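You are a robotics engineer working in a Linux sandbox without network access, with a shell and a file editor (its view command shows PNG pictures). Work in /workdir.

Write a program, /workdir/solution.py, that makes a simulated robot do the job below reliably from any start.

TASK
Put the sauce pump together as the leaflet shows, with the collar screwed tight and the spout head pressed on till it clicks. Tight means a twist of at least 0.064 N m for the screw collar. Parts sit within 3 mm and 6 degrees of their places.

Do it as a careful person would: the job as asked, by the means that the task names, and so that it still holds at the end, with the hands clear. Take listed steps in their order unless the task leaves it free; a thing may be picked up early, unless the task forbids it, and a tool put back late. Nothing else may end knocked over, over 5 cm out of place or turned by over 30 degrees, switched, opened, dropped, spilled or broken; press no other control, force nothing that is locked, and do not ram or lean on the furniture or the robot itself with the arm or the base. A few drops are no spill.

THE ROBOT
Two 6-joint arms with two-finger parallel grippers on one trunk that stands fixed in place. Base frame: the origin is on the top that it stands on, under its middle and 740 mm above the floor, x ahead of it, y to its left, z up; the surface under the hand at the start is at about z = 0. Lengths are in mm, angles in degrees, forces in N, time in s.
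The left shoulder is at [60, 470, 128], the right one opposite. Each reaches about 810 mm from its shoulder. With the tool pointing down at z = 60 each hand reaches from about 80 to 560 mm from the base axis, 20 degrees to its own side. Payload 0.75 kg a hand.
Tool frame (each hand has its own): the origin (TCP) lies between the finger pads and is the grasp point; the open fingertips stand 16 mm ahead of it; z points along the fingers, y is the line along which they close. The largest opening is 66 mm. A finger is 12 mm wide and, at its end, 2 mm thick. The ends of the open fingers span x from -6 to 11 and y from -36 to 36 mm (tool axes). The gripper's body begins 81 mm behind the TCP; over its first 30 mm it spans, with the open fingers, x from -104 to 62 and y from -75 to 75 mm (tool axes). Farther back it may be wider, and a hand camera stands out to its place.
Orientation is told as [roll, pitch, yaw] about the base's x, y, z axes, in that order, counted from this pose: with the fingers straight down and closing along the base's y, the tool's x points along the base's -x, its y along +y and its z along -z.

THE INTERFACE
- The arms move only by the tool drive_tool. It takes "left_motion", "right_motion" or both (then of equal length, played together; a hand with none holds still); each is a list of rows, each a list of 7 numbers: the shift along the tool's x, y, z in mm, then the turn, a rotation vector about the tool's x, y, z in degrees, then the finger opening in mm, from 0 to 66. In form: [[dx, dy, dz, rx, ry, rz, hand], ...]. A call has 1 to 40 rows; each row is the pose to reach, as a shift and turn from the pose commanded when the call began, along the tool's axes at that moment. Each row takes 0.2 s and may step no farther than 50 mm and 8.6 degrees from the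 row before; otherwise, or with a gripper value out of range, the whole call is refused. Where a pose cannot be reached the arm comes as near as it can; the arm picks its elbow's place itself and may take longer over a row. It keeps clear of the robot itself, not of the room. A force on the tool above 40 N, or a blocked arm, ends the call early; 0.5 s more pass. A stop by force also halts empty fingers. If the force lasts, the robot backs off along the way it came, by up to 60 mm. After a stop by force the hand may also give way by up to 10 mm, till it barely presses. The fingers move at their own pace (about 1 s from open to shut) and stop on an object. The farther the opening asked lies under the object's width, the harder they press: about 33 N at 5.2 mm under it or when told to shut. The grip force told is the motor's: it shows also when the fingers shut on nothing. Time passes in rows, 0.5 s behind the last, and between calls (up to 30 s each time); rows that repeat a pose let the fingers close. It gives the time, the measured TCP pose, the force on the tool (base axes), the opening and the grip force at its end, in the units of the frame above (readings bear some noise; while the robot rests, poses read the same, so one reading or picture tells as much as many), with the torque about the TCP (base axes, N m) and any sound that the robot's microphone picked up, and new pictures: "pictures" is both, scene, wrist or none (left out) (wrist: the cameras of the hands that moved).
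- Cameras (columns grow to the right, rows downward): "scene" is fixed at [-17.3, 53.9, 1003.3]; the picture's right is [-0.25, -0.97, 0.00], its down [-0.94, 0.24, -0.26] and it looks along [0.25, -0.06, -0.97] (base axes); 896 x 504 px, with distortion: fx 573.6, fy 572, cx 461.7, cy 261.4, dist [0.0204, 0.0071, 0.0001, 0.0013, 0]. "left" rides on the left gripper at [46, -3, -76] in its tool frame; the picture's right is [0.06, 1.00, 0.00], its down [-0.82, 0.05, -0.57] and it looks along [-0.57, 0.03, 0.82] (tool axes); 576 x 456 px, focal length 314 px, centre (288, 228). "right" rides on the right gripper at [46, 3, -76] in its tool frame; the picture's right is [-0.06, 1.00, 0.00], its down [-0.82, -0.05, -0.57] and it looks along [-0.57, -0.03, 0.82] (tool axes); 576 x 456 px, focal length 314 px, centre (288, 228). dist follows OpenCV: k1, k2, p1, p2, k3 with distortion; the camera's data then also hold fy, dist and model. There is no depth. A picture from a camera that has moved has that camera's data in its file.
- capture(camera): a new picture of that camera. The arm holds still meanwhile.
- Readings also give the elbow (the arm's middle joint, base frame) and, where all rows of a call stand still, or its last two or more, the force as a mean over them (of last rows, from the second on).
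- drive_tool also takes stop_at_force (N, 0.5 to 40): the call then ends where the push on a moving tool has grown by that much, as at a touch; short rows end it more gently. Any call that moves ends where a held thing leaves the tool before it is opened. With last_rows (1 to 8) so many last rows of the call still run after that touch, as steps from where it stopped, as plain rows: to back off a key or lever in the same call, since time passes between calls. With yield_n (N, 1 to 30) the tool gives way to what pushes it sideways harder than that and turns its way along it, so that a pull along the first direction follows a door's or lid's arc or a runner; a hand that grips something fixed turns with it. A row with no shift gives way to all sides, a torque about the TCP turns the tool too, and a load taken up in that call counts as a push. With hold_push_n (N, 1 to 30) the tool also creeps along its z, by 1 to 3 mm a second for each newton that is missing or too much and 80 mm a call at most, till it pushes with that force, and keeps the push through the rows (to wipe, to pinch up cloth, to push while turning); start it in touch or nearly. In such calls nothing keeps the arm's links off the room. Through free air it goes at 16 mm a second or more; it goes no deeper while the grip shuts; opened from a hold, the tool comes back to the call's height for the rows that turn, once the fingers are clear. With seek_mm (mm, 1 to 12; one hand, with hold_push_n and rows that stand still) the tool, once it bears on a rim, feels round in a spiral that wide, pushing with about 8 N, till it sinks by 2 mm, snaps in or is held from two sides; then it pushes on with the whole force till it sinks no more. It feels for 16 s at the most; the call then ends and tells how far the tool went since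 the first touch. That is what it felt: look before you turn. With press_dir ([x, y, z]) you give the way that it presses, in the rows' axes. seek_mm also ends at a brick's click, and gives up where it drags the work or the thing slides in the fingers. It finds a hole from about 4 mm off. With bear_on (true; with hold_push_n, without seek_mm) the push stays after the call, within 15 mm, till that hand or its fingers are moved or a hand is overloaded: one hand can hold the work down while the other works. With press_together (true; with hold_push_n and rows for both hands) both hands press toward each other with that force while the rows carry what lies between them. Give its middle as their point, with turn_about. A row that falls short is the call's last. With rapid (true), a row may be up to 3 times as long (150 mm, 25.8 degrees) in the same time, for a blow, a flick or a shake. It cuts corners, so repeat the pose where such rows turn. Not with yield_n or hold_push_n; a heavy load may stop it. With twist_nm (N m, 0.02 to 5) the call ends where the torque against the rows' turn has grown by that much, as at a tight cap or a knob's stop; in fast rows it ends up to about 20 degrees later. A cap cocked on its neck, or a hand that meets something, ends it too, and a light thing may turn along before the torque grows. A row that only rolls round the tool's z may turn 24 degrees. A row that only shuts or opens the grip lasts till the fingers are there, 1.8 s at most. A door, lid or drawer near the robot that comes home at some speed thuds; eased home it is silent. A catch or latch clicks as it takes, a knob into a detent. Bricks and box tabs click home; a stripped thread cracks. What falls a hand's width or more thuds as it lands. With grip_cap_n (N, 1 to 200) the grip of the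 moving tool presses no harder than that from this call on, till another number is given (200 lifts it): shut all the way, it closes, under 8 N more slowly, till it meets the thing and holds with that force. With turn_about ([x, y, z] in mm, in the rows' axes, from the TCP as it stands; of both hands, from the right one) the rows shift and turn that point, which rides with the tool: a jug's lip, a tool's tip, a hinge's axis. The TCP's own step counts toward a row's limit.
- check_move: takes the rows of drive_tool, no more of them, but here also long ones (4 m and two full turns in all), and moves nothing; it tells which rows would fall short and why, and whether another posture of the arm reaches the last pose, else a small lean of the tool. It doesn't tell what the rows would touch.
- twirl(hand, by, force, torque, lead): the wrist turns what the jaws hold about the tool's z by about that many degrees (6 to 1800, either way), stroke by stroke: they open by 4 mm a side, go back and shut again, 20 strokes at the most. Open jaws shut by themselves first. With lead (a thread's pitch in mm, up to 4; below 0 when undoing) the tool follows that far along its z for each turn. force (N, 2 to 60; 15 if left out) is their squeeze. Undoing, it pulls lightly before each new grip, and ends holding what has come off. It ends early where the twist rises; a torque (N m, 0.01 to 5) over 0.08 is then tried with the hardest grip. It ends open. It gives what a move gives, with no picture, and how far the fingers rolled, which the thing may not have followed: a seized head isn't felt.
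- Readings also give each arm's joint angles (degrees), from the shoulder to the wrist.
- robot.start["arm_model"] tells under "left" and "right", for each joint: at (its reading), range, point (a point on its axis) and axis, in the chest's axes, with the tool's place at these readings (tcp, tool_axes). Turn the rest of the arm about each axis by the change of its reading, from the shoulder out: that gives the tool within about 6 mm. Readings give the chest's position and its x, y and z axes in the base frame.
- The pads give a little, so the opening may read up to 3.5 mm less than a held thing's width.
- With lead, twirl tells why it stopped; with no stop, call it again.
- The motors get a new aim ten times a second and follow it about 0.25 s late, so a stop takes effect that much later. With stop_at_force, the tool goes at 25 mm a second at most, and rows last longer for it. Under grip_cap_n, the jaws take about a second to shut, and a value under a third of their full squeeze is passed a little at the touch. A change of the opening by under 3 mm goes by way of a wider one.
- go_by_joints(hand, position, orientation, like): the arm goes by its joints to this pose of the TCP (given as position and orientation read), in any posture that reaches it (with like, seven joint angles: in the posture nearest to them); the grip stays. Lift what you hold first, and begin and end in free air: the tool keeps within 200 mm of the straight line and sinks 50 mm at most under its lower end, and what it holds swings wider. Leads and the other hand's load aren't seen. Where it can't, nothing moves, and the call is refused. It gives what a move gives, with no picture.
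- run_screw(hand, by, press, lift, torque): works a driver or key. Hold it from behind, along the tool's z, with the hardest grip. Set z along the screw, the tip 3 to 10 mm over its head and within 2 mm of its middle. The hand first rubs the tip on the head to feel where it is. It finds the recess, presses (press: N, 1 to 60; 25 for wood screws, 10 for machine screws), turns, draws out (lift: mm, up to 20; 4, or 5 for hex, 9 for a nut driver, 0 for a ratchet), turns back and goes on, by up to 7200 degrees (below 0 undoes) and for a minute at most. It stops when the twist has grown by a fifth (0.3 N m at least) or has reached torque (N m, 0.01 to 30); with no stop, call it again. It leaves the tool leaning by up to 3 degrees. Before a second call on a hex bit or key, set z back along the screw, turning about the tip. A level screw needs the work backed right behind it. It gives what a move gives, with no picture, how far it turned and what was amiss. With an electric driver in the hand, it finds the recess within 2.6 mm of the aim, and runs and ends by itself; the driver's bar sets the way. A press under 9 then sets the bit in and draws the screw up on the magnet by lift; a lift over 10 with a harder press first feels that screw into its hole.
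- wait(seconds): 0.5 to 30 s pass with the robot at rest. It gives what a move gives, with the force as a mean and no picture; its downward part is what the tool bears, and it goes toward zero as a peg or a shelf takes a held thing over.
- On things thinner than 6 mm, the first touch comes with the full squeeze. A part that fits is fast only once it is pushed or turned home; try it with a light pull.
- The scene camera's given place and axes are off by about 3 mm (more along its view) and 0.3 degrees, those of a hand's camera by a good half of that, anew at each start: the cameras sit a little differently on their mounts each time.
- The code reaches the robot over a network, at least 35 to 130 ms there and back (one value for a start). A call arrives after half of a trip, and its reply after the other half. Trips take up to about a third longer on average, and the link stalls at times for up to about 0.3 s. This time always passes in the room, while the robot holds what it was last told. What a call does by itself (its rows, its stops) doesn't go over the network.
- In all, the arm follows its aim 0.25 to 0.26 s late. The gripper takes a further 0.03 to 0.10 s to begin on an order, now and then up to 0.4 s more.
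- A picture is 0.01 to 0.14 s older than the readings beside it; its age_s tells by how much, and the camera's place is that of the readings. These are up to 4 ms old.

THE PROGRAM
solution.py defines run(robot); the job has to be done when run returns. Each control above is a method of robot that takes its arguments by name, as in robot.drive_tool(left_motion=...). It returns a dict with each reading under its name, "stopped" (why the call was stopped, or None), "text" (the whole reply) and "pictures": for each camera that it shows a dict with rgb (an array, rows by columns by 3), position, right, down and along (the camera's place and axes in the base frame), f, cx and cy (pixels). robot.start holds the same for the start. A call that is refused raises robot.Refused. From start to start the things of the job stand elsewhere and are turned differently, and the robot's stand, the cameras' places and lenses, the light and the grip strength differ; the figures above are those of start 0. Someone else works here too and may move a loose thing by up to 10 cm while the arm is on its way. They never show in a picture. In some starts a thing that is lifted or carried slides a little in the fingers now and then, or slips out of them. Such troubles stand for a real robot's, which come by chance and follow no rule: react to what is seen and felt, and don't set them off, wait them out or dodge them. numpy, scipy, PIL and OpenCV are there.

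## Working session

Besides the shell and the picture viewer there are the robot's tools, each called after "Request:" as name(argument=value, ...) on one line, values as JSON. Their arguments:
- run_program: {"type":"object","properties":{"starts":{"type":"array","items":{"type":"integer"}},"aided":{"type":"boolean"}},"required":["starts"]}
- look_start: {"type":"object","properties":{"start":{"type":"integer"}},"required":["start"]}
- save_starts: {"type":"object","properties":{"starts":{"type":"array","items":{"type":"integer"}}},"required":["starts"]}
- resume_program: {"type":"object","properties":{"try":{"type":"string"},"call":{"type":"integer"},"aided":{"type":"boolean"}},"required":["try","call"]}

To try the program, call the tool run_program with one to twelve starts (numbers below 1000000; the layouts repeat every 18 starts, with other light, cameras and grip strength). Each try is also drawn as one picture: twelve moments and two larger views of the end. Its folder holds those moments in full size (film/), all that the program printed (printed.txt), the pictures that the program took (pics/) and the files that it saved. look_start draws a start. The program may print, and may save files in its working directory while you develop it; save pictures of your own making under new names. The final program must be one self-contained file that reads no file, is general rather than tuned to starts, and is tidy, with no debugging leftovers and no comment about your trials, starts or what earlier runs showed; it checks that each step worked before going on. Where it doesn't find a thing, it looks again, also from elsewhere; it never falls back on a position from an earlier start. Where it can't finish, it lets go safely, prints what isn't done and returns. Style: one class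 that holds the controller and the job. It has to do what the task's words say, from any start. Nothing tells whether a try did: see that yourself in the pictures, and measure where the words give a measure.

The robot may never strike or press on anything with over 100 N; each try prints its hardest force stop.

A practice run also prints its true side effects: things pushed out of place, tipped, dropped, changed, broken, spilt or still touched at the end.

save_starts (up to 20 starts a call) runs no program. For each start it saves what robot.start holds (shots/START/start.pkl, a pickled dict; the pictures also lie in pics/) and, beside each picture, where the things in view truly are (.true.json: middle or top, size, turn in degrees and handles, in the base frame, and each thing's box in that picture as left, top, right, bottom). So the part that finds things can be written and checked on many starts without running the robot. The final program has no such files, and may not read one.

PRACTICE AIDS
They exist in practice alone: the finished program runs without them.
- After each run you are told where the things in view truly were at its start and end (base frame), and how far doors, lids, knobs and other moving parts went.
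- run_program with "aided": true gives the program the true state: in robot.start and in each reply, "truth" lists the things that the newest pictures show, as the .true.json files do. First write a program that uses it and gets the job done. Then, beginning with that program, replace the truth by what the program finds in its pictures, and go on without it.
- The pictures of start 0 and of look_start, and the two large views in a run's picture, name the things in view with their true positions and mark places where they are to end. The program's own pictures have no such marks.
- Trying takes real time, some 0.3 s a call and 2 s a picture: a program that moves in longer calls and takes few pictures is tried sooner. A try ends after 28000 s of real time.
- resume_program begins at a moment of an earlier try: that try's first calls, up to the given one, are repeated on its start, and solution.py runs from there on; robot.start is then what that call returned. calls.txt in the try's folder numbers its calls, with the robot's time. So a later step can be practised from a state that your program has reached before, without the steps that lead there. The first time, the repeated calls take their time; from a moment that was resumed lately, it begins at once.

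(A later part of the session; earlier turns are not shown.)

```bash
cd /workdir; ls; wc -l src/* dev/*; cat src/10_head.py src/20_arm.py src/30_shapes.py
```

```text
dev
old
pics
runs
shots
solution.py
src
start0
view
     86 src/10_head.py
     68 src/20_arm.py
    160 src/30_shapes.py
    296 src/40_vision.py
    405 src/50_job.py
    188 src/60_find.py
    261 src/70_steps.py
    109 src/80_work.py
      4 src/90_run.py
      7 dev/a1.py
      9 dev/a2.py
     59 dev/base.py
     22 dev/bias.py
     19 dev/bias2.py
      5 dev/build.sh
      1 dev/c.sh
      8 dev/calls.py
     38 dev/d1.py
     13 dev/d2.py
     15 dev/data.py
     22 dev/e1.py
     26 dev/e2.py
     19 dev/e3.py
     28 dev/e4.py
     21 dev/fing.py
   2468 dev/fit0.pkl
     81 dev/fit0.py
     28 dev/fr.py
     16 dev/fr2.py
      2 dev/full.py
      8 dev/full2.py
     60 dev/geo.py
     13 dev/h1.py
     14 dev/h2.py
     17 dev/h3.py
     56 dev/kin.py
     68 dev/lib.py
     59 dev/m1.py
     76 dev/m2.py
     27 dev/m3.py
     48 dev/m4.py
     16 dev/mont.py
      9 dev/names.py
     11 dev/ov.py
     11 dev/pics.py
     21 dev/pk.py
      7 dev/pk2.py
      6 dev/rep.py
     19 dev/replay.py
      3 dev/s.sh
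     22 dev/shapes.py
     27 dev/sp.py
      8 dev/t1.py
     48 dev/t2.py
     36 dev/t3.py
      6 dev/t4.py
     46 dev/t5.py
      9 dev/tm.py
      7 dev/tr.py
     38 dev/wrap.py
     14 dev/x1.py
     14 dev/x2.py
      4 dev/x3.py
     20 dev/x4.py
     16 dev/x5.py
     12 dev/x6.py
     15 dev/x7.py
     16 dev/x8.py
     51 dev/x9.py
   5442 total
"""Puts the sauce pump together: lid, barrel, ball, spring, plunger, collar, spout head.

The arms' readings are some degrees off, so the program first calibrates both arms against the jar,
the lid and the trays.  Things are found by fitting their outlines to the edges in the pictures.
Poses are 4x4 matrices in the base frame, lengths are in mm and angles in degrees.
"""
from types import SimpleNamespace as Record

import cv2
import numpy as np
from scipy.spatial.transform import Rotation

# ---------------------------------------------------------------- poses

X, Y, Z = np.eye(3)
DOWN = np.diag([-1.0, 1.0, -1.0])


def rot(vector):
    return cv2.Rodrigues(np.radians(np.asarray(vector, float)))[0]


def rotvec(matrix):
    return Rotation.from_matrix(matrix[:3, :3]).as_rotvec(degrees=True)


def frame(place=(0, 0, 0), axes=np.eye(3)):
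    pose = np.eye(4)
    pose[:3, :3], pose[:3, 3] = axes, place
    return pose


def upright(place, yaw=0.0):
    return frame(place, rot(Z * yaw))


def inverse(pose):
    return frame(-pose[:3, :3].T @ pose[:3, 3], pose[:3, :3].T)


def carry(pose, points):
    return np.asarray(points, float) @ pose[:3, :3].T + pose[:3, 3]


def shifted(pose, by):
    return frame(pose[:3, 3] + by, pose[:3, :3])


def nudged(pose, step):
    """The pose turned about its own origin by step[:3] and shifted by step[3:], in base axes."""
    return frame(pose[:3, 3] + step[3:], rot(step[:3]) @ pose[:3, :3])


def step_between(first, second):
    return np.r_[rotvec(second[:3, :3] @ first[:3, :3].T), second[:3, 3] - first[:3, 3]]


def heading(vector):
    return np.degrees(np.arctan2(vector[1], vector[0]))


def yaw_of(pose):
    return heading(pose[:3, 0])


def tilt_of(pose):
    return np.degrees(np.arccos(np.clip(pose[2, 2], -1, 1)))


def wrap(angle, period=360.0):
    return (angle + period / 2) % period - period / 2


def length(vector):
    return np.linalg.norm(vector, axis=-1)


def unit(vector):
    return vector / (length(vector)[..., None] + 1e-12)


def pointing(yaw, pitch=0.0):
    """Tool axes with the camera looking toward yaw; a positive pitch makes it look more steeply down."""
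    return rot(Z * yaw) @ rot(Y * pitch) @ DOWN


# ---------------------------------------------------------------- the arms

SIDE = {"left": 1, "right": -1}
SHOULDER = {"left": np.array([60.0, 470.0, 128.0]), "right": np.array([60.0, -470.0, 128.0])}
UPPER_ARM, FOREARM, HAND = np.array([59.55, 0.0, 300.0]), 300.0, 199.7
MOUNT = {"left": frame([46.4, -2.9, -76.6], rot([-28.07, -26.45, 83.63])),
         "right": frame([46.5, 2.9, -76.2], rot([-26.87, -28.54, 90.22]))}
# An arm's errors: six joint zeros, three sags, the foot's tilt and shift, the camera's turn and shift.
ERROR_SPREAD = np.array([1, 1, 1, 2.5, 2.5, 2.5, .3, .3, .3, .4, .4, 4, 4, 5, .25, .25, .25, 1.5, 1.5, 1.5])
MOUNT_ERRORS = slice(14, 20)


def chain(hand, joints):
    """The tool's pose at these joint angles, and each joint's axis and a point on it."""
    spin = -SIDE[hand] * Z
    links = ((spin, SHOULDER[hand]), (Y, 0 * Z), (Y, UPPER_ARM), (spin, FOREARM * Z), (Y, 0 * Z), (spin, 0 * Z))
    axes, place, lines, points = np.eye(3), np.zeros(3), [], []
    for angle, (axis, link) in zip(joints, links):
        place = place + axes @ link
        lines.append(axes @ axis)
        points.append(place)
        axes = axes @ rot(axis * angle)
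    return frame(place + HAND * axes[:, 2], axes), np.array(lines), np.array(points)


def joints_for(hand, pose):
    """Joint angles that give this pose with the elbow up, or None if it is out of reach."""
    wrist = pose[:3, 3] - HAND * pose[:3, 2] - SHOULDER[hand]
    upper, crank = length(UPPER_ARM), np.arctan2(UPPER_ARM[0], UPPER_ARM[2])
    cosine = (wrist @ wrist - upper ** 2 - FOREARM ** 2) / (2 * upper * FOREARM)
    if abs(cosine) > 1:
        return None
    bend = np.arccos(cosine)
    lean = np.arctan2(length(wrist[:2]), wrist[2]) - np.arctan2(FOREARM * np.sin(bend), upper + FOREARM * cosine)
    swing, shoulder, elbow = heading(wrist), np.degrees(lean - crank), np.degrees(bend + crank)
    rest = (rot(Z * swing) @ rot(Y * (shoulder + elbow))).T @ pose[:3, :3]
    roll = wrap(heading(rest[:, 2]), 180)
    rest = rot(-Z * roll) @ rest
    pitch = np.degrees(np.arctan2(rest[0, 2], rest[2, 2]))
    side = -SIDE[hand]
    return np.array([side * swing, shoulder, elbow, side * roll, pitch, side * yaw_of(rot(-Y * pitch) @ rest)])


def joint_twists(lines, points, about):
    """Turn and shift of a point on the hand for one degree of each joint, as columns."""
    return np.hstack([lines, np.radians(np.cross(lines, about - points))]).T


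def gravity_torques(pose, lines, points):
    masses = ((1, .8, (points[1] + points[2]) / 2), (2, .8, .4 * points[2] + .6 * points[4]),
              (4, .9, carry(pose, [-15, 0, -130])))
    return np.array([sum(mass * 9.81e-3 * np.cross(Z, place - points[j]) @ lines[j]
                         for link, mass, place in masses if link >= j) for j in (1, 2, 4)])


def arm_error(hand, joints, errors):
    """The motion that takes the tool's pose as read to its true pose, and the twists of the arm's errors."""
    read, lines, points = chain(hand, joints)
    torques = gravity_torques(read, lines, points) - [5.0, 2.5, 0.0]
    bent = joints + errors[:6]
    bent[[1, 2, 4]] += errors[6:9] * torques
    true, lines, points = chain(hand, bent)
    foot = frame(SHOULDER[hand] + errors[11:14], rot([*errors[9:11], 0])) @ frame(-SHOULDER[hand])
    twists = joint_twists(lines, points, np.zeros(3))
    tilts = joint_twists(np.eye(3)[:2], SHOULDER[hand], np.zeros(3))
    return foot @ true @ inverse(read), np.hstack([twists, twists[:, [1, 2, 4]] * torques, tilts, np.eye(6)[:, 3:]])


# ---------------------------------------------------------------- shapes
# An edge is a row of eleven numbers: a point, the edge's direction, the change of colour that is expected
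# from its left to its right (zero for any change), its weight and a zero.  Outlines run counter-clockwise.
# A row that ends in a colour instead marks a point that shows that colour.

ANY, FROM_BRIGHT = np.zeros(3), np.full(3, -0.58)
FROM_DARK, FROM_GREEN, FROM_RED = -FROM_BRIGHT, np.array([1.4, -1.4, 0]), np.array([-.7, 1.1, .3])
RED, GREEN, GREY, PLAIN = 8, 9, 10, 11


def edges(points, directions, tone=ANY, weight=1.0):
    rows = np.zeros((len(points), 11))
    rows[:, :3], rows[:, 3:6], rows[:, 6:9], rows[:, 9] = points, directions, tone, weight
    return rows


def line(start, end, tone=ANY, weight=1.0, step=2.5):
    span = np.subtract(end, start)
    count = max(2, round(length(span) / step))
    return edges(start + np.outer(np.arange(count) + .5, span / count), unit(span), tone, weight)


def ring(radius, z, tone=ANY, weight=1.0):
    angles = np.linspace(0, 2 * np.pi, int(14 + 1.8 * radius), endpoint=False)
    outward = np.c_[np.cos(angles), np.sin(angles), 0 * angles]
    return edges(radius * outward + z * Z, np.cross(Z, outward), tone, weight)


def oblong(long, wide, z, corner=0.0, tone=ANY, weight=1.0, step=2.5):
    """The straight stretches of a level rectangle whose corners are rounded or cut."""
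    sides = []
    for turn, (out, along) in zip((0, 90, 180, 270), ((long, wide), (wide, long)) * 2):
        ends = np.array([[out / 2, corner - along / 2, z], [out / 2, along / 2 - corner, z]]) @ rot(Z * turn).T
        sides.append(line(*ends, tone, weight, step))
    return np.vstack(sides)


def posts(side, low, high, tone=ANY, weight=1.0):
    return np.vstack([line([x, y, low], [x, y, high], tone, weight)
                      for x in (-side / 2, side / 2) for y in (-side / 2, side / 2)])


def tinted(colour, weight, *lines):
    rows = np.vstack(lines)
    rows[:, 9:] = weight, colour
    return rows


def rod(radius, start, end, tone=ANY, weight=1.0):
    """A solid cylinder; a number for an end is a height on the z axis."""
    start, end = (Z * end if np.isscalar(end) else np.array(end, float) for end in (start, end))
    return Record(radius=radius, start=start, span=length(end - start), axis=unit(end - start), tone=tone,
                  weight=weight)


def block(long, wide, low, high):
    return np.array([[-long / 2, -wide / 2, low], [long / 2, wide / 2, high]])


def shape(*lines, rods=(), blocks=(), ball=0.0):
    return Record(edges=np.vstack([np.empty((0, 11)), *lines]), rods=rods, blocks=blocks, ball=ball)


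def outline(form, eye):
    """The edges of a shape, the limbs of its round parts and the horizon that a ball mirrors, as seen from eye."""
    rows = [form.edges]
    for part in form.rods:
        toward = eye - part.start
        toward = toward - part.axis * (toward @ part.axis)
        if part.weight and length(toward) > 1.3 * part.radius:
            cosine, toward = part.radius / length(toward), unit(toward)
            for side in (1, -1):
                out = toward * cosine + side * np.cross(part.axis, toward) * np.sqrt(1 - cosine ** 2)
                ends = part.start + part.radius * out + np.outer([.5, part.span - .5], part.axis)
                rows.append(line(*ends[::side], part.tone, part.weight))
    if form.ball:
        toward = eye - form.ball * Z
        sine = form.ball / length(toward)
        first = unit(np.cross(toward, [.1, .2, 1.0]))
        axes = np.array([first, np.cross(unit(toward), first), unit(toward)])
        limb = ring(form.ball * np.sqrt(1 - sine ** 2), form.ball * sine)
        rows.append(edges(limb[:, :3] @ axes + form.ball * Z, limb[:, 3:6] @ axes, weight=.7))
        level = ring(1.0, 0.0)
        rows.append(edges(form.ball * (unit(unit(toward) + level[:, :3]) + Z), level[:, 3:6]))
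    return np.vstack(rows)


def hidden(form, points, eye, slack=0.25):
    """Which of the points the shape's solid parts hide from eye."""
    ray, result = eye - points + 1e-9, np.zeros(len(points), bool)
    for low, high in form.blocks:
        first, second = (low + slack - points) / ray, (high - slack - points) / ray
        result |= np.minimum(first, second).max(1).clip(0) < np.maximum(first, second).min(1).clip(None, 1)
    for part in form.rods:
        height, climb = (points - part.start) @ part.axis, ray @ part.axis + 1e-9
        first, second = (slack - height) / climb, (part.span - slack - height) / climb
        enter, leave = np.minimum(first, second).clip(0), np.maximum(first, second).clip(None, 1)
        aside, drift = points - part.start - np.outer(height, part.axis), ray - np.outer(climb, part.axis)
        nearest = np.clip(-(aside * drift).sum(1) / ((drift * drift).sum(1) + 1e-9), enter, leave)
        result |= (enter < leave) & (length(aside + drift * nearest[:, None]) < part.radius - slack)
    return result


def clearance(form, points):
    """How far each of the points lies from the shape's solid parts."""
    gaps = [length(np.maximum(low - points, points - high).clip(0)) for low, high in form.blocks]
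    for part in form.rods:
        height = (points - part.start) @ part.axis
        aside = length(points - part.start - height[..., None] * part.axis) - part.radius
        gaps.append(np.hypot(aside.clip(0), np.maximum(-height, height - part.span).clip(0)))
    if form.ball:
        gaps.append(length(points - form.ball * Z) - form.ball)
    return np.min(gaps, 0)


def walls(long, wide, height, thick):
    return ([block(thick, wide, 0, height) + X * side * (long - thick) / 2 for side in (1, -1)]
            + [block(long, thick, 0, height) + Y * side * (wide - thick) / 2 for side in (1, -1)])


TRAY = shape(oblong(170.3, 260.4, 9.5, 15, FROM_GREEN, step=6), oblong(170.3, 260.4, 0, 15, FROM_GREEN, .3, 6),
             tinted(GREEN, 2, oblong(150, 240, 5, step=25), oblong(70, 160, 5, step=25)),
             blocks=walls(170, 260, 9.5, 5),
             rods=[rod(11, [44 * side, 73 * side, 0], [44 * side, 73 * side, 14], weight=0) for side in (1, -1)])
SHAPES = {
    "lid tray": TRAY,
    "parts tray": TRAY,
    "leaflet": shape(oblong(297, 420, 2, step=8), tinted(GREY, 1, oblong(285, 408, 2, step=16)),
                     blocks=[block(297, 420, 0, 2)]),
    "stand": shape(blocks=[np.array([[-300, -32, 0], [32, 32, 600]])],
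                   rods=[rod(50, 0, 70)] + [rod(radius, place * [1, 1, 0], place * [1, 1, 0] + height * Z)
                                            for place in SHOULDER.values() for radius, height in ((102, 22), (58, 175))]),
    "jar": shape(oblong(189.4, 109.2, 85.3, 14, FROM_BRIGHT, step=5), oblong(186.2, 106, 85.3, 12, FROM_DARK, step=5),
                 tinted(GREY, 1, oblong(150, 70, 85, step=15)), blocks=[block(188, 108, 0, 84)]),
    "label": shape(tinted(RED, 1, *(line([x, -55, 34], [x, -55, 57]) for x in range(-42, 43, 7)))),
    "lid": shape(oblong(196.8, 116.6, 11.8, 2, step=6), oblong(49.7, 49.7, 29.6, 1),
                 oblong(37.6, 37.6, 29.6, 1, weight=.4), oblong(49.7, 49.7, 11.8, 1, FROM_DARK),
                 posts(49.7, 11.8, 29.6), tinted(GREY, 2, oblong(175, 95, 12, step=15)),
                 blocks=[block(180, 100, 0, 9.8), block(196, 116, 9.8, 11.8), block(49.7, 49.7, 11.8, 29.6)]),
    "barrel": shape(ring(14.1, 102.3, FROM_DARK), ring(23.95, 86.4), ring(23.95, 82.4, weight=.5),
                    ring(15.9, 0, weight=.5),
                    rods=[rod(15.9, 0, 82.4), rod(23.95, 82.4, 86.4), rod(15.4, 86.4, 102.3, weight=.4)]),
    "ball": shape(tinted(GREY, .8, ring(1.5, 13)), tinted(PLAIN, .3, ring(15, 6)), ball=8.0),
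    "spring": shape(ring(12.3, 34.5), ring(9.6, 34.5, FROM_DARK), *(ring(12.3, z, weight=.4) for z in (1, 12, 23)),
                    tinted(GREY, .5, ring(5, 34.5)), rods=[rod(12.3, 0, 34.5, weight=.3)]),
    "plunger": shape(ring(12.7, 13.8), ring(12.7, 0, weight=.5), ring(4.9, 86),
                     tinted(GREY, 1, line(4 * Z, 82 * Z)),
                     rods=[rod(12.7, 0, 13.8), rod(5.8, 13.8, 84.5)]),
    "collar": shape(ring(21.2, 16.5, FROM_DARK), ring(21.2, 1, FROM_DARK), ring(7.4, 16.5),
                    tinted(GREY, 1, ring(14, 9)),
                    rods=[rod(21.2, 1, 16.5, FROM_DARK)]),
    "head": shape(ring(14.4, 33, weight=.3), ring(16.85, 30.3, FROM_RED), ring(16.85, 18.3, FROM_RED),
                  ring(12.65, .5, FROM_RED),
                  tinted(RED, 2, ring(11, 24), ring(7, 9), line([17, 0, 23.5], [60, 0, 23.5])),
                  rods=[rod(16.85, 18.3, 30.3, FROM_RED), rod(12.65, .5, 18.3, FROM_RED), rod(14, 29, 33, weight=0),
                        rod(3.9, [17, 0, 23.5], [60.5, 0, 23.5], FROM_RED),
                        rod(3.9, [62.7, 0, 21.5], [68, 0, 11], FROM_RED)]),
}
```

```bash
cd /workdir; cat src/40_vision.py
```

```text
# ---------------------------------------------------------------- pictures

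# One finger at no opening, in tool axes: tip, tip, root, carriage, carriage, back.
FINGER = np.array([[8.83, 0, 16.05], [-1.5, 0, 16.1], [-28.15, 7.1, -60], [-2, 70, -70], [21, 48, -38], [21, 24, -37],
                   [15.85, 22.45, -25]])


def project(view, points):
    """Columns and rows of points in a view, and their depths."""
    local = (points - view.camera[:3, 3]) @ view.camera[:3, :3]
    return local[..., :2] / np.maximum(local[..., 2:], 1.0) * view.focal + view.centre, local[..., 2]


def sample(image, places, method=cv2.INTER_LINEAR):
    """The image's values at a two-dimensional array of places."""
    return cv2.remap(image, places.astype(np.float32), None, method)


def make_view(name, picture, read, joints, gap):
    """A picture without distortion, with the part of it that the fingers leave free."""
    rgb, centre = np.asarray(picture["rgb"], np.uint8), np.array([picture["cx"], picture["cy"]]) - .5
    view = Record(name=name, focal=picture["f"], centre=centre, read=read, joints=joints, gap=gap, maps=None,
                  jitter=np.zeros(6), fingers=None)
    free = np.full(rgb.shape[:2], 255, np.uint8)
    if name == "scene":
        lens = [np.array([[view.focal, 0, centre[0]], [0, fy, centre[1]], [0, 0, 1]])
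                for fy in (picture.get("fy", view.focal), view.focal)]
        rgb, free = (cv2.undistort(image, lens[0], np.asarray(picture.get("dist", np.zeros(5)), float), None, lens[1])
                     for image in (rgb, free))
        axes = Rotation.from_matrix(np.array([picture[key] for key in ("right", "down", "along")]).T).as_matrix()
        view.given = frame(picture["position"], axes)
    else:
        view.camera = MOUNT[name]
        fingers = [(FINGER + Y * gap / 2) * [1, side, 1] for side in (1, -1)]
        for corners in fingers:
            cv2.fillPoly(free, [project(view, corners)[0].round().astype(np.int32)], 0)
        view.fingers = shape(*(line(*np.array(ends)[::side], FROM_DARK, step=1.5)
                               for side, (tip, heel, root, *_, back) in zip((1, -1), fingers)
                               for ends in ((tip, heel), (heel, .6 * heel + .4 * root), (.6 * tip + .4 * back, tip))))
    view.rgb = rgb
    view.free = cv2.erode(free, np.ones((5, 5) if name == "scene" else (15, 15), np.uint8), borderValue=255) > 250
    view.free[:2] = view.free[-2:] = view.free[:, :2] = view.free[:, -2:] = False
    return view


def in_sight(view, places):
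    columns, rows = (np.clip(places[..., k] + .5, 0, view.free.shape[1 - k] - 1).astype(int) for k in (0, 1))
    return view.free[rows, columns]


def set_camera(view, errors):
    """Works out where the tools and the camera truly were when the picture was taken."""
    view.tools, view.twists = {}, {}
    for hand in SIDE:
        motion, view.twists[hand] = arm_error(hand, view.joints[hand], errors[hand])
        view.tools[hand] = motion @ view.read[hand]
    if view.name == "scene":
        view.camera = nudged(view.given, errors["scene"])
    else:
        view.camera = view.tools[view.name] @ nudged(MOUNT[view.name], errors[view.name][MOUNT_ERRORS])
    view.camera = nudged(view.camera, view.jitter)


def place_in(view, body):
    """A body's pose in the base frame; that of a held body is kept in its hand's frame."""
    return view.tools[body.hand] @ body.pose if body.hand else body.pose


def seen_edges(view, body, others=(), pose=None):
    """A body's edges in the base frame that nothing known hides, with their places and normals in the picture."""
    pose, eye = place_in(view, body) if pose is None else pose, view.camera[:3, 3]
    near_eye = carry(inverse(pose), eye)
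    rows = outline(body.shape, near_eye)
    rows = rows[(rows[:, 10] > 0) | ~hidden(body.shape, rows[:, :3], near_eye)]
    rows[:, :3], rows[:, 3:6] = carry(pose, rows[:, :3]), rows[:, 3:6] @ pose[:3, :3].T
    for other in others:
        if other is not body and len(rows):
            back = inverse(place_in(view, other))
            rows = rows[~hidden(other.shape, carry(back, rows[:, :3]), carry(back, eye))]
    places, depths = project(view, rows[:, :3])
    along = project(view, rows[:, :3] + rows[:, 3:6])[0] - places
    rows[:, 9] *= np.minimum(1.0, length(along) * 1.2) * (depths > 20)
    return rows, places, unit(along)[:, ::-1] * [-1, 1]


def edge_profiles(view, body, others, reach):
    """The edges in the picture across each of a body's own, and how these move with a twist of the body."""
    rows, places, normals = seen_edges(view, body, others)
    if body.shape is not view.fingers:
        keep = in_sight(view, places) & (rows[:, 9] > 0) & (rows[:, 10] == 0)
        rows, places, normals = rows[keep], places[keep], normals[keep]
    if len(rows) < 4:
        return None
    offsets = np.arange(-reach - 2, reach + 3)
    across = places[:, None] + normals[:, None] * offsets[:, None]
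    aside = normals[:, None, ::-1] * [1, -1]
    left, middle, right = (sample(view.rgb, across + aside * step, cv2.INTER_CUBIC).astype(np.float32)
                           for step in (-1.2, 0, 1.2))
    colours = (left + middle + right) / 3
    change, crossing = colours[:, 2:] - colours[:, :-2], length(right - left)[:, 1:-1]
    tones = rows[:, None, 6:9]
    contrast = np.where(tones.any(2), (change * tones).sum(2), length(change))
    before, peak, after = contrast[:, :-2], contrast[:, 1:-1], contrast[:, 2:]
    found = offsets[2:-2] + ((after - before) / (2 * np.maximum(2 * peak - before - after, 1e-3))).clip(-.5, .5)
    clear = (peak - .5 * crossing[:, 1:-1]).clip(0) / (colours[:, 2:-2].mean(2) + 60)
    strength = clear ** 2 / (clear ** 2 + .12 ** 2) * (peak > before) * (peak >= after)
    if body.shape is not view.fingers:
        strength *= in_sight(view, across[:, 2:-2])
    depth = (rows[:, :3] - view.camera[:3, 3]) @ view.camera[:3, 2]
    slope = np.c_[normals * view.focal, -((places - view.centre) * normals).sum(1)] / depth[:, None]
    slope = slope @ view.camera[:3, :3].T
    return Record(found=found, strength=strength, weight=rows[:, 9], places=places, normals=normals,
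                  slopes=np.c_[np.radians(np.cross(rows[:, :3], slope)), slope])


def pull(profile, moved, width):
    """How far each edge is drawn by the picture's edges within about width pixels, and how surely."""
    gaps = profile.found - moved[:, None]
    shares = profile.strength / (1 + (gaps / width) ** 2) ** 2
    total = shares.sum(1)
    return (shares * gaps).sum(1) / (total + 1e-9), profile.weight * total / (total + .3)


def twists_about(origin, axes):
    """Twists about the base's origin for turns about these axes through origin and shifts along them."""
    return np.hstack([joint_twists(axes.T, origin, np.zeros(3)), np.vstack([np.zeros((3, 3)), axes])])


def adjust(views, bodies, others, errors, widths, calibrate=False):
    """Moves the bodies, and if asked the errors of arms and cameras, till the outlines lie on the pictures' edges.

    Each body is held to its guess by its spread.  Each picture's camera may be a little off by itself.
    """
    spreads = [body.spread for body in bodies] + [JITTER] * len(views)
    names = list(errors) if calibrate else []
    spreads += [SCENE_SPREAD if name == "scene" else ERROR_SPREAD for name in names]
    ends = np.cumsum([0] + [len(spread) for spread in spreads])
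    slots = [slice(*ends[k:k + 2]) for k in range(len(spreads))]
    view_slots, error_slots = slots[len(bodies):], dict(zip(names, slots[len(bodies) + len(views):]))
    prior = np.concatenate(spreads) ** -2.0
    for width in widths:
        terms = []
        for view, view_slot in zip(views, view_slots):
            eye = view.camera[:3, 3]
            fingers = [Record(shape=view.fingers, hand=view.name, pose=np.eye(4))] * (calibrate and bool(view.fingers))
            for body, slot in zip(bodies + fingers, slots[:len(bodies)] + [None]):
                profile = edge_profiles(view, body, others if slot else (), int(2.5 * width + 2))
                if profile is None:
                    continue
                links = np.zeros((6, ends[-1]))
                links[:, view_slot] = -twists_about(eye, np.eye(3)) * (body.hand != view.name)
                if slot:
                    axes = view.tools[body.hand][:3, :3] if body.hand else np.eye(3)
                    links[:, slot] = twists_about(place_in(view, body)[:3, 3], axes)
                if calibrate and view.name == "scene":
                    links[:, error_slots["scene"]] = -twists_about(eye, np.eye(3))
                elif calibrate:
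                    mount = twists_about(eye, view.tools[view.name][:3, :3])
                    links[:, error_slots[view.name]] = -np.c_[view.twists[view.name] * (not body.hand), mount]
                used = links.any(0).nonzero()[0]
                terms.append((profile, used, profile.slopes @ links[:, used], body))
        strayed = np.concatenate([step_between(body.guess, body.pose) for body in bodies]
                                 + [view.jitter for view in views] + [errors[name] for name in names])
        step = np.zeros(ends[-1])
        for _ in range(4):
            stiffness, force = np.diag(prior), -prior * (strayed + step)
            for profile, used, slopes, _body in terms:
                gaps, sureness = pull(profile, slopes @ step[used], width)
                weights = sureness * min(1.0, 60 / profile.weight.sum()) / max(width, 1.0) ** 2 * 2
                stiffness[np.ix_(used, used)] += slopes.T @ (slopes * weights[:, None])
                force[used] += slopes.T @ (weights * gaps)
            step += 1.4 * np.linalg.solve(stiffness, force)
        for body, slot in zip(bodies, slots):
            body.pose = nudged(body.pose, step[slot])
        for name in names:
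            errors[name] = errors[name] + step[error_slots[name]]
        for view, slot in zip(views, view_slots):
            view.jitter = view.jitter + step[slot]
            set_camera(view, errors)
    doubt = np.sqrt(np.diag(np.linalg.inv(stiffness)))
    for body, slot in zip(bodies, slots):
        mine = [(pull(profile, slopes @ step[used], 1.0)[1].sum(), profile.weight.sum())
                for profile, used, slopes, owner in terms if owner is body]
        matched, body.seen = np.sum(mine, 0) if mine else (0.0, 0.0)
        body.match, body.doubt = matched / (body.seen + 3), doubt[slot]


def colour_maps(image):
    """How surely each pixel is red, green, grey (against the wood's tint), and as plain as table or tray."""
    r, g, b = np.moveaxis(image + 5, 2, 0)
    wood = (r > 1.08 * g) & (r < 1.4 * g) & (g > 1.12 * b) & (g > 90)
    bluer = b / r - (np.median((b / r)[wood]) if wood.sum() > 2000 else .66)
    red, green, grey = np.clip([(r / g - 1.35) / .3, np.minimum(.92 - r / g, .94 - b / g) / .06,
                                np.minimum(r / g - .84, bluer - .04) / .06], 0, 1)
    return [red, green, grey, 1 - np.maximum(red, grey)]


def edge_maps(view):
    """For eight directions, how clear an edge of that direction lies near each pixel; then the colour maps."""
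    if view.maps is None:
        image = cv2.GaussianBlur(view.rgb.astype(np.float32), (0, 0), .7)
        right, down = (cv2.Sobel(image, cv2.CV_32F, *order, scale=.25) for order in ((1, 0), (0, 1)))
        xx, xy, yy = ((first * second).sum(2) for first, second in ((right, right), (right, down), (down, down)))
        power = (xx + yy) / (cv2.blur(image.mean(2), (5, 5)) + 60) ** 2
        clear, double = power / (power + .15 ** 2) * view.free, np.arctan2(2 * xy, xx - yy)
        maps = [clear * np.cos(double - k * np.pi / 4).clip(0) for k in range(8)]
        maps = [cv2.GaussianBlur(cv2.dilate(one.astype(np.float32), np.ones((2, 2))), (0, 0), .8) for one in maps]
        view.maps = (255 * np.array(maps + colour_maps(image)) * view.free).astype(np.uint8)
    return view.maps


def sweep(view, rows, normals, origin, steps):
    """For each small step of these edges about origin, the weight that finds an edge and the weight in sight."""
    if not len(rows):
        return np.zeros((2, len(steps)))
    local, arm = carry(inverse(view.camera), rows[:, :3]), rows[:, :3] - origin
    moves = np.concatenate([np.radians(np.cross(np.eye(3)[:, None], arm)), np.eye(3)[:, None] + 0 * arm])
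    moves = np.moveaxis(moves @ view.camera[:3, :3], 2, 0).astype(np.float32)
    x, y, z = steps.astype(np.float32) @ moves + local.T[:, None].astype(np.float32)
    scale, (height, width) = view.focal / np.maximum(z, 1), view.free.shape
    pixels = ((y * scale + view.centre[1] + .5).clip(0, height - 1).astype(np.int32) * width
              + (x * scale + view.centre[0] + .5).clip(0, width - 1).astype(np.int32))
    bins = np.round(np.arctan2(normals[:, 1], normals[:, 0]) / np.pi * 8).astype(np.int32) % 8
    bins = np.maximum(bins, rows[:, 10].astype(np.int32))
    weight = rows[:, 9].astype(np.float32)
    return np.array([edge_maps(view).take(pixels + bins * height * width) @ weight / 255,
                     view.free.take(pixels) @ weight])


def grid(*ranges):
    """All steps within the six half ranges, each given with its spacing as a pair, or as 0."""
    axes = [np.arange(-(one[0] // one[1]), one[0] // one[1] + 1) * one[1] if one else [0.0] for one in ranges]
    return np.stack(np.meshgrid(*axes, indexing="ij"), -1).reshape(-1, 6)


def search(views, body, others, steps, stride=1):
    """Moves the body by the step that lays it best on the pictures; gives a score for that."""
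    found, seen = total = np.zeros((2, len(steps)))
    for view in views:
        origin, axes = place_in(view, body)[:3, 3], view.tools[body.hand][:3, :3] if body.hand else np.eye(3)
        place, depth = project(view, origin)
        if depth > 20 and (abs(place - view.centre) < view.centre + 100 * view.focal / depth).all():
            rows, _, normals = seen_edges(view, body, others)
            turned = (steps.reshape(-1, 3) @ axes.T).reshape(-1, 6)
            total += stride * sweep(view, rows[::stride], normals[::stride], origin, turned)
    scores = (found - .3 * seen) / np.sqrt(seen + 30)
    body.pose = nudged(body.pose, steps[scores.argmax()])
    return scores.max()


def colours_seen(views, body, others):
    """For each colour, the weight of a body's marked points that show it, and the weight of those in sight."""
    total = np.full((4, 2), .1)
    for view in views:
        rows, _, normals = seen_edges(view, body, others)
        for colour in set(rows[:, 10]) - {0}:
            chosen = rows[:, 10] == colour
            total[int(colour) - RED] += sweep(view, rows[chosen], normals[chosen], 0, np.zeros((1, 6)))[:, 0]
    return total.T


def best_turn(view, bodies, others):
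    """The turn of the camera that lays these bodies best on its picture, and the weight of edges then found."""
    rows, places, normals = (np.concatenate(one) for one in zip(*(seen_edges(view, body, others) for body in bodies)))
    near = (rows[:, 9] > .4) & (rows[:, 10] == 0) & (abs(places - view.centre) < view.centre + 40).all(1)
    steps = grid((7, .5), (7, .5), (6, 1.5), 0, 0, 0)
    steps[:, :3] = steps[:, :3] @ view.camera[:3, :3].T
    found, seen = sweep(view, rows[near], normals[near], view.camera[:3, 3], steps)
    best = np.argmax(found - .15 * seen)
    return -steps[best], found[best]


def rough_errors(views, bodies, others):
    """A first estimate of an arm's errors, from how far each of its pictures looks aside."""
    slopes, offsets = [], []
    for view in views:
        turn, found = best_turn(view, bodies, others)
        if found > 25:
            eye, axes = view.camera[:3, 3], view.camera[:3, :3]
            twists = np.c_[view.twists[view.name], twists_about(eye, np.eye(3)) @ turn]
            ahead = np.radians(np.cross(twists[:3].T, eye + 250 * axes[:, 2])).T + twists[3:]
            seen = np.vstack([3 * axes[:, 2] @ twists[:3], axes[:, :2].T @ ahead])
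            slopes.append(seen[:, :-1])
            offsets.append(seen[:, -1])
    errors, weights = np.zeros(len(ERROR_SPREAD)), np.ones(len(slopes))
    for _ in range(10 * bool(slopes)):
        stiffness = np.einsum("n,nij,nik->jk", weights, slopes, slopes) + np.diag(9 / ERROR_SPREAD[:14] ** 2)
        errors[:14] = np.linalg.solve(stiffness, np.einsum("n,nij,ni->j", weights, slopes, offsets))
        weights = 1 / (1 + (length(np.array(slopes) @ errors[:14] - offsets) / 5) ** 2)
    return errors


JITTER = np.array([.08, .08, .08, .4, .4, .4])
SCENE_SPREAD = np.array([.3, .3, .3, 3, 3, 4])
```

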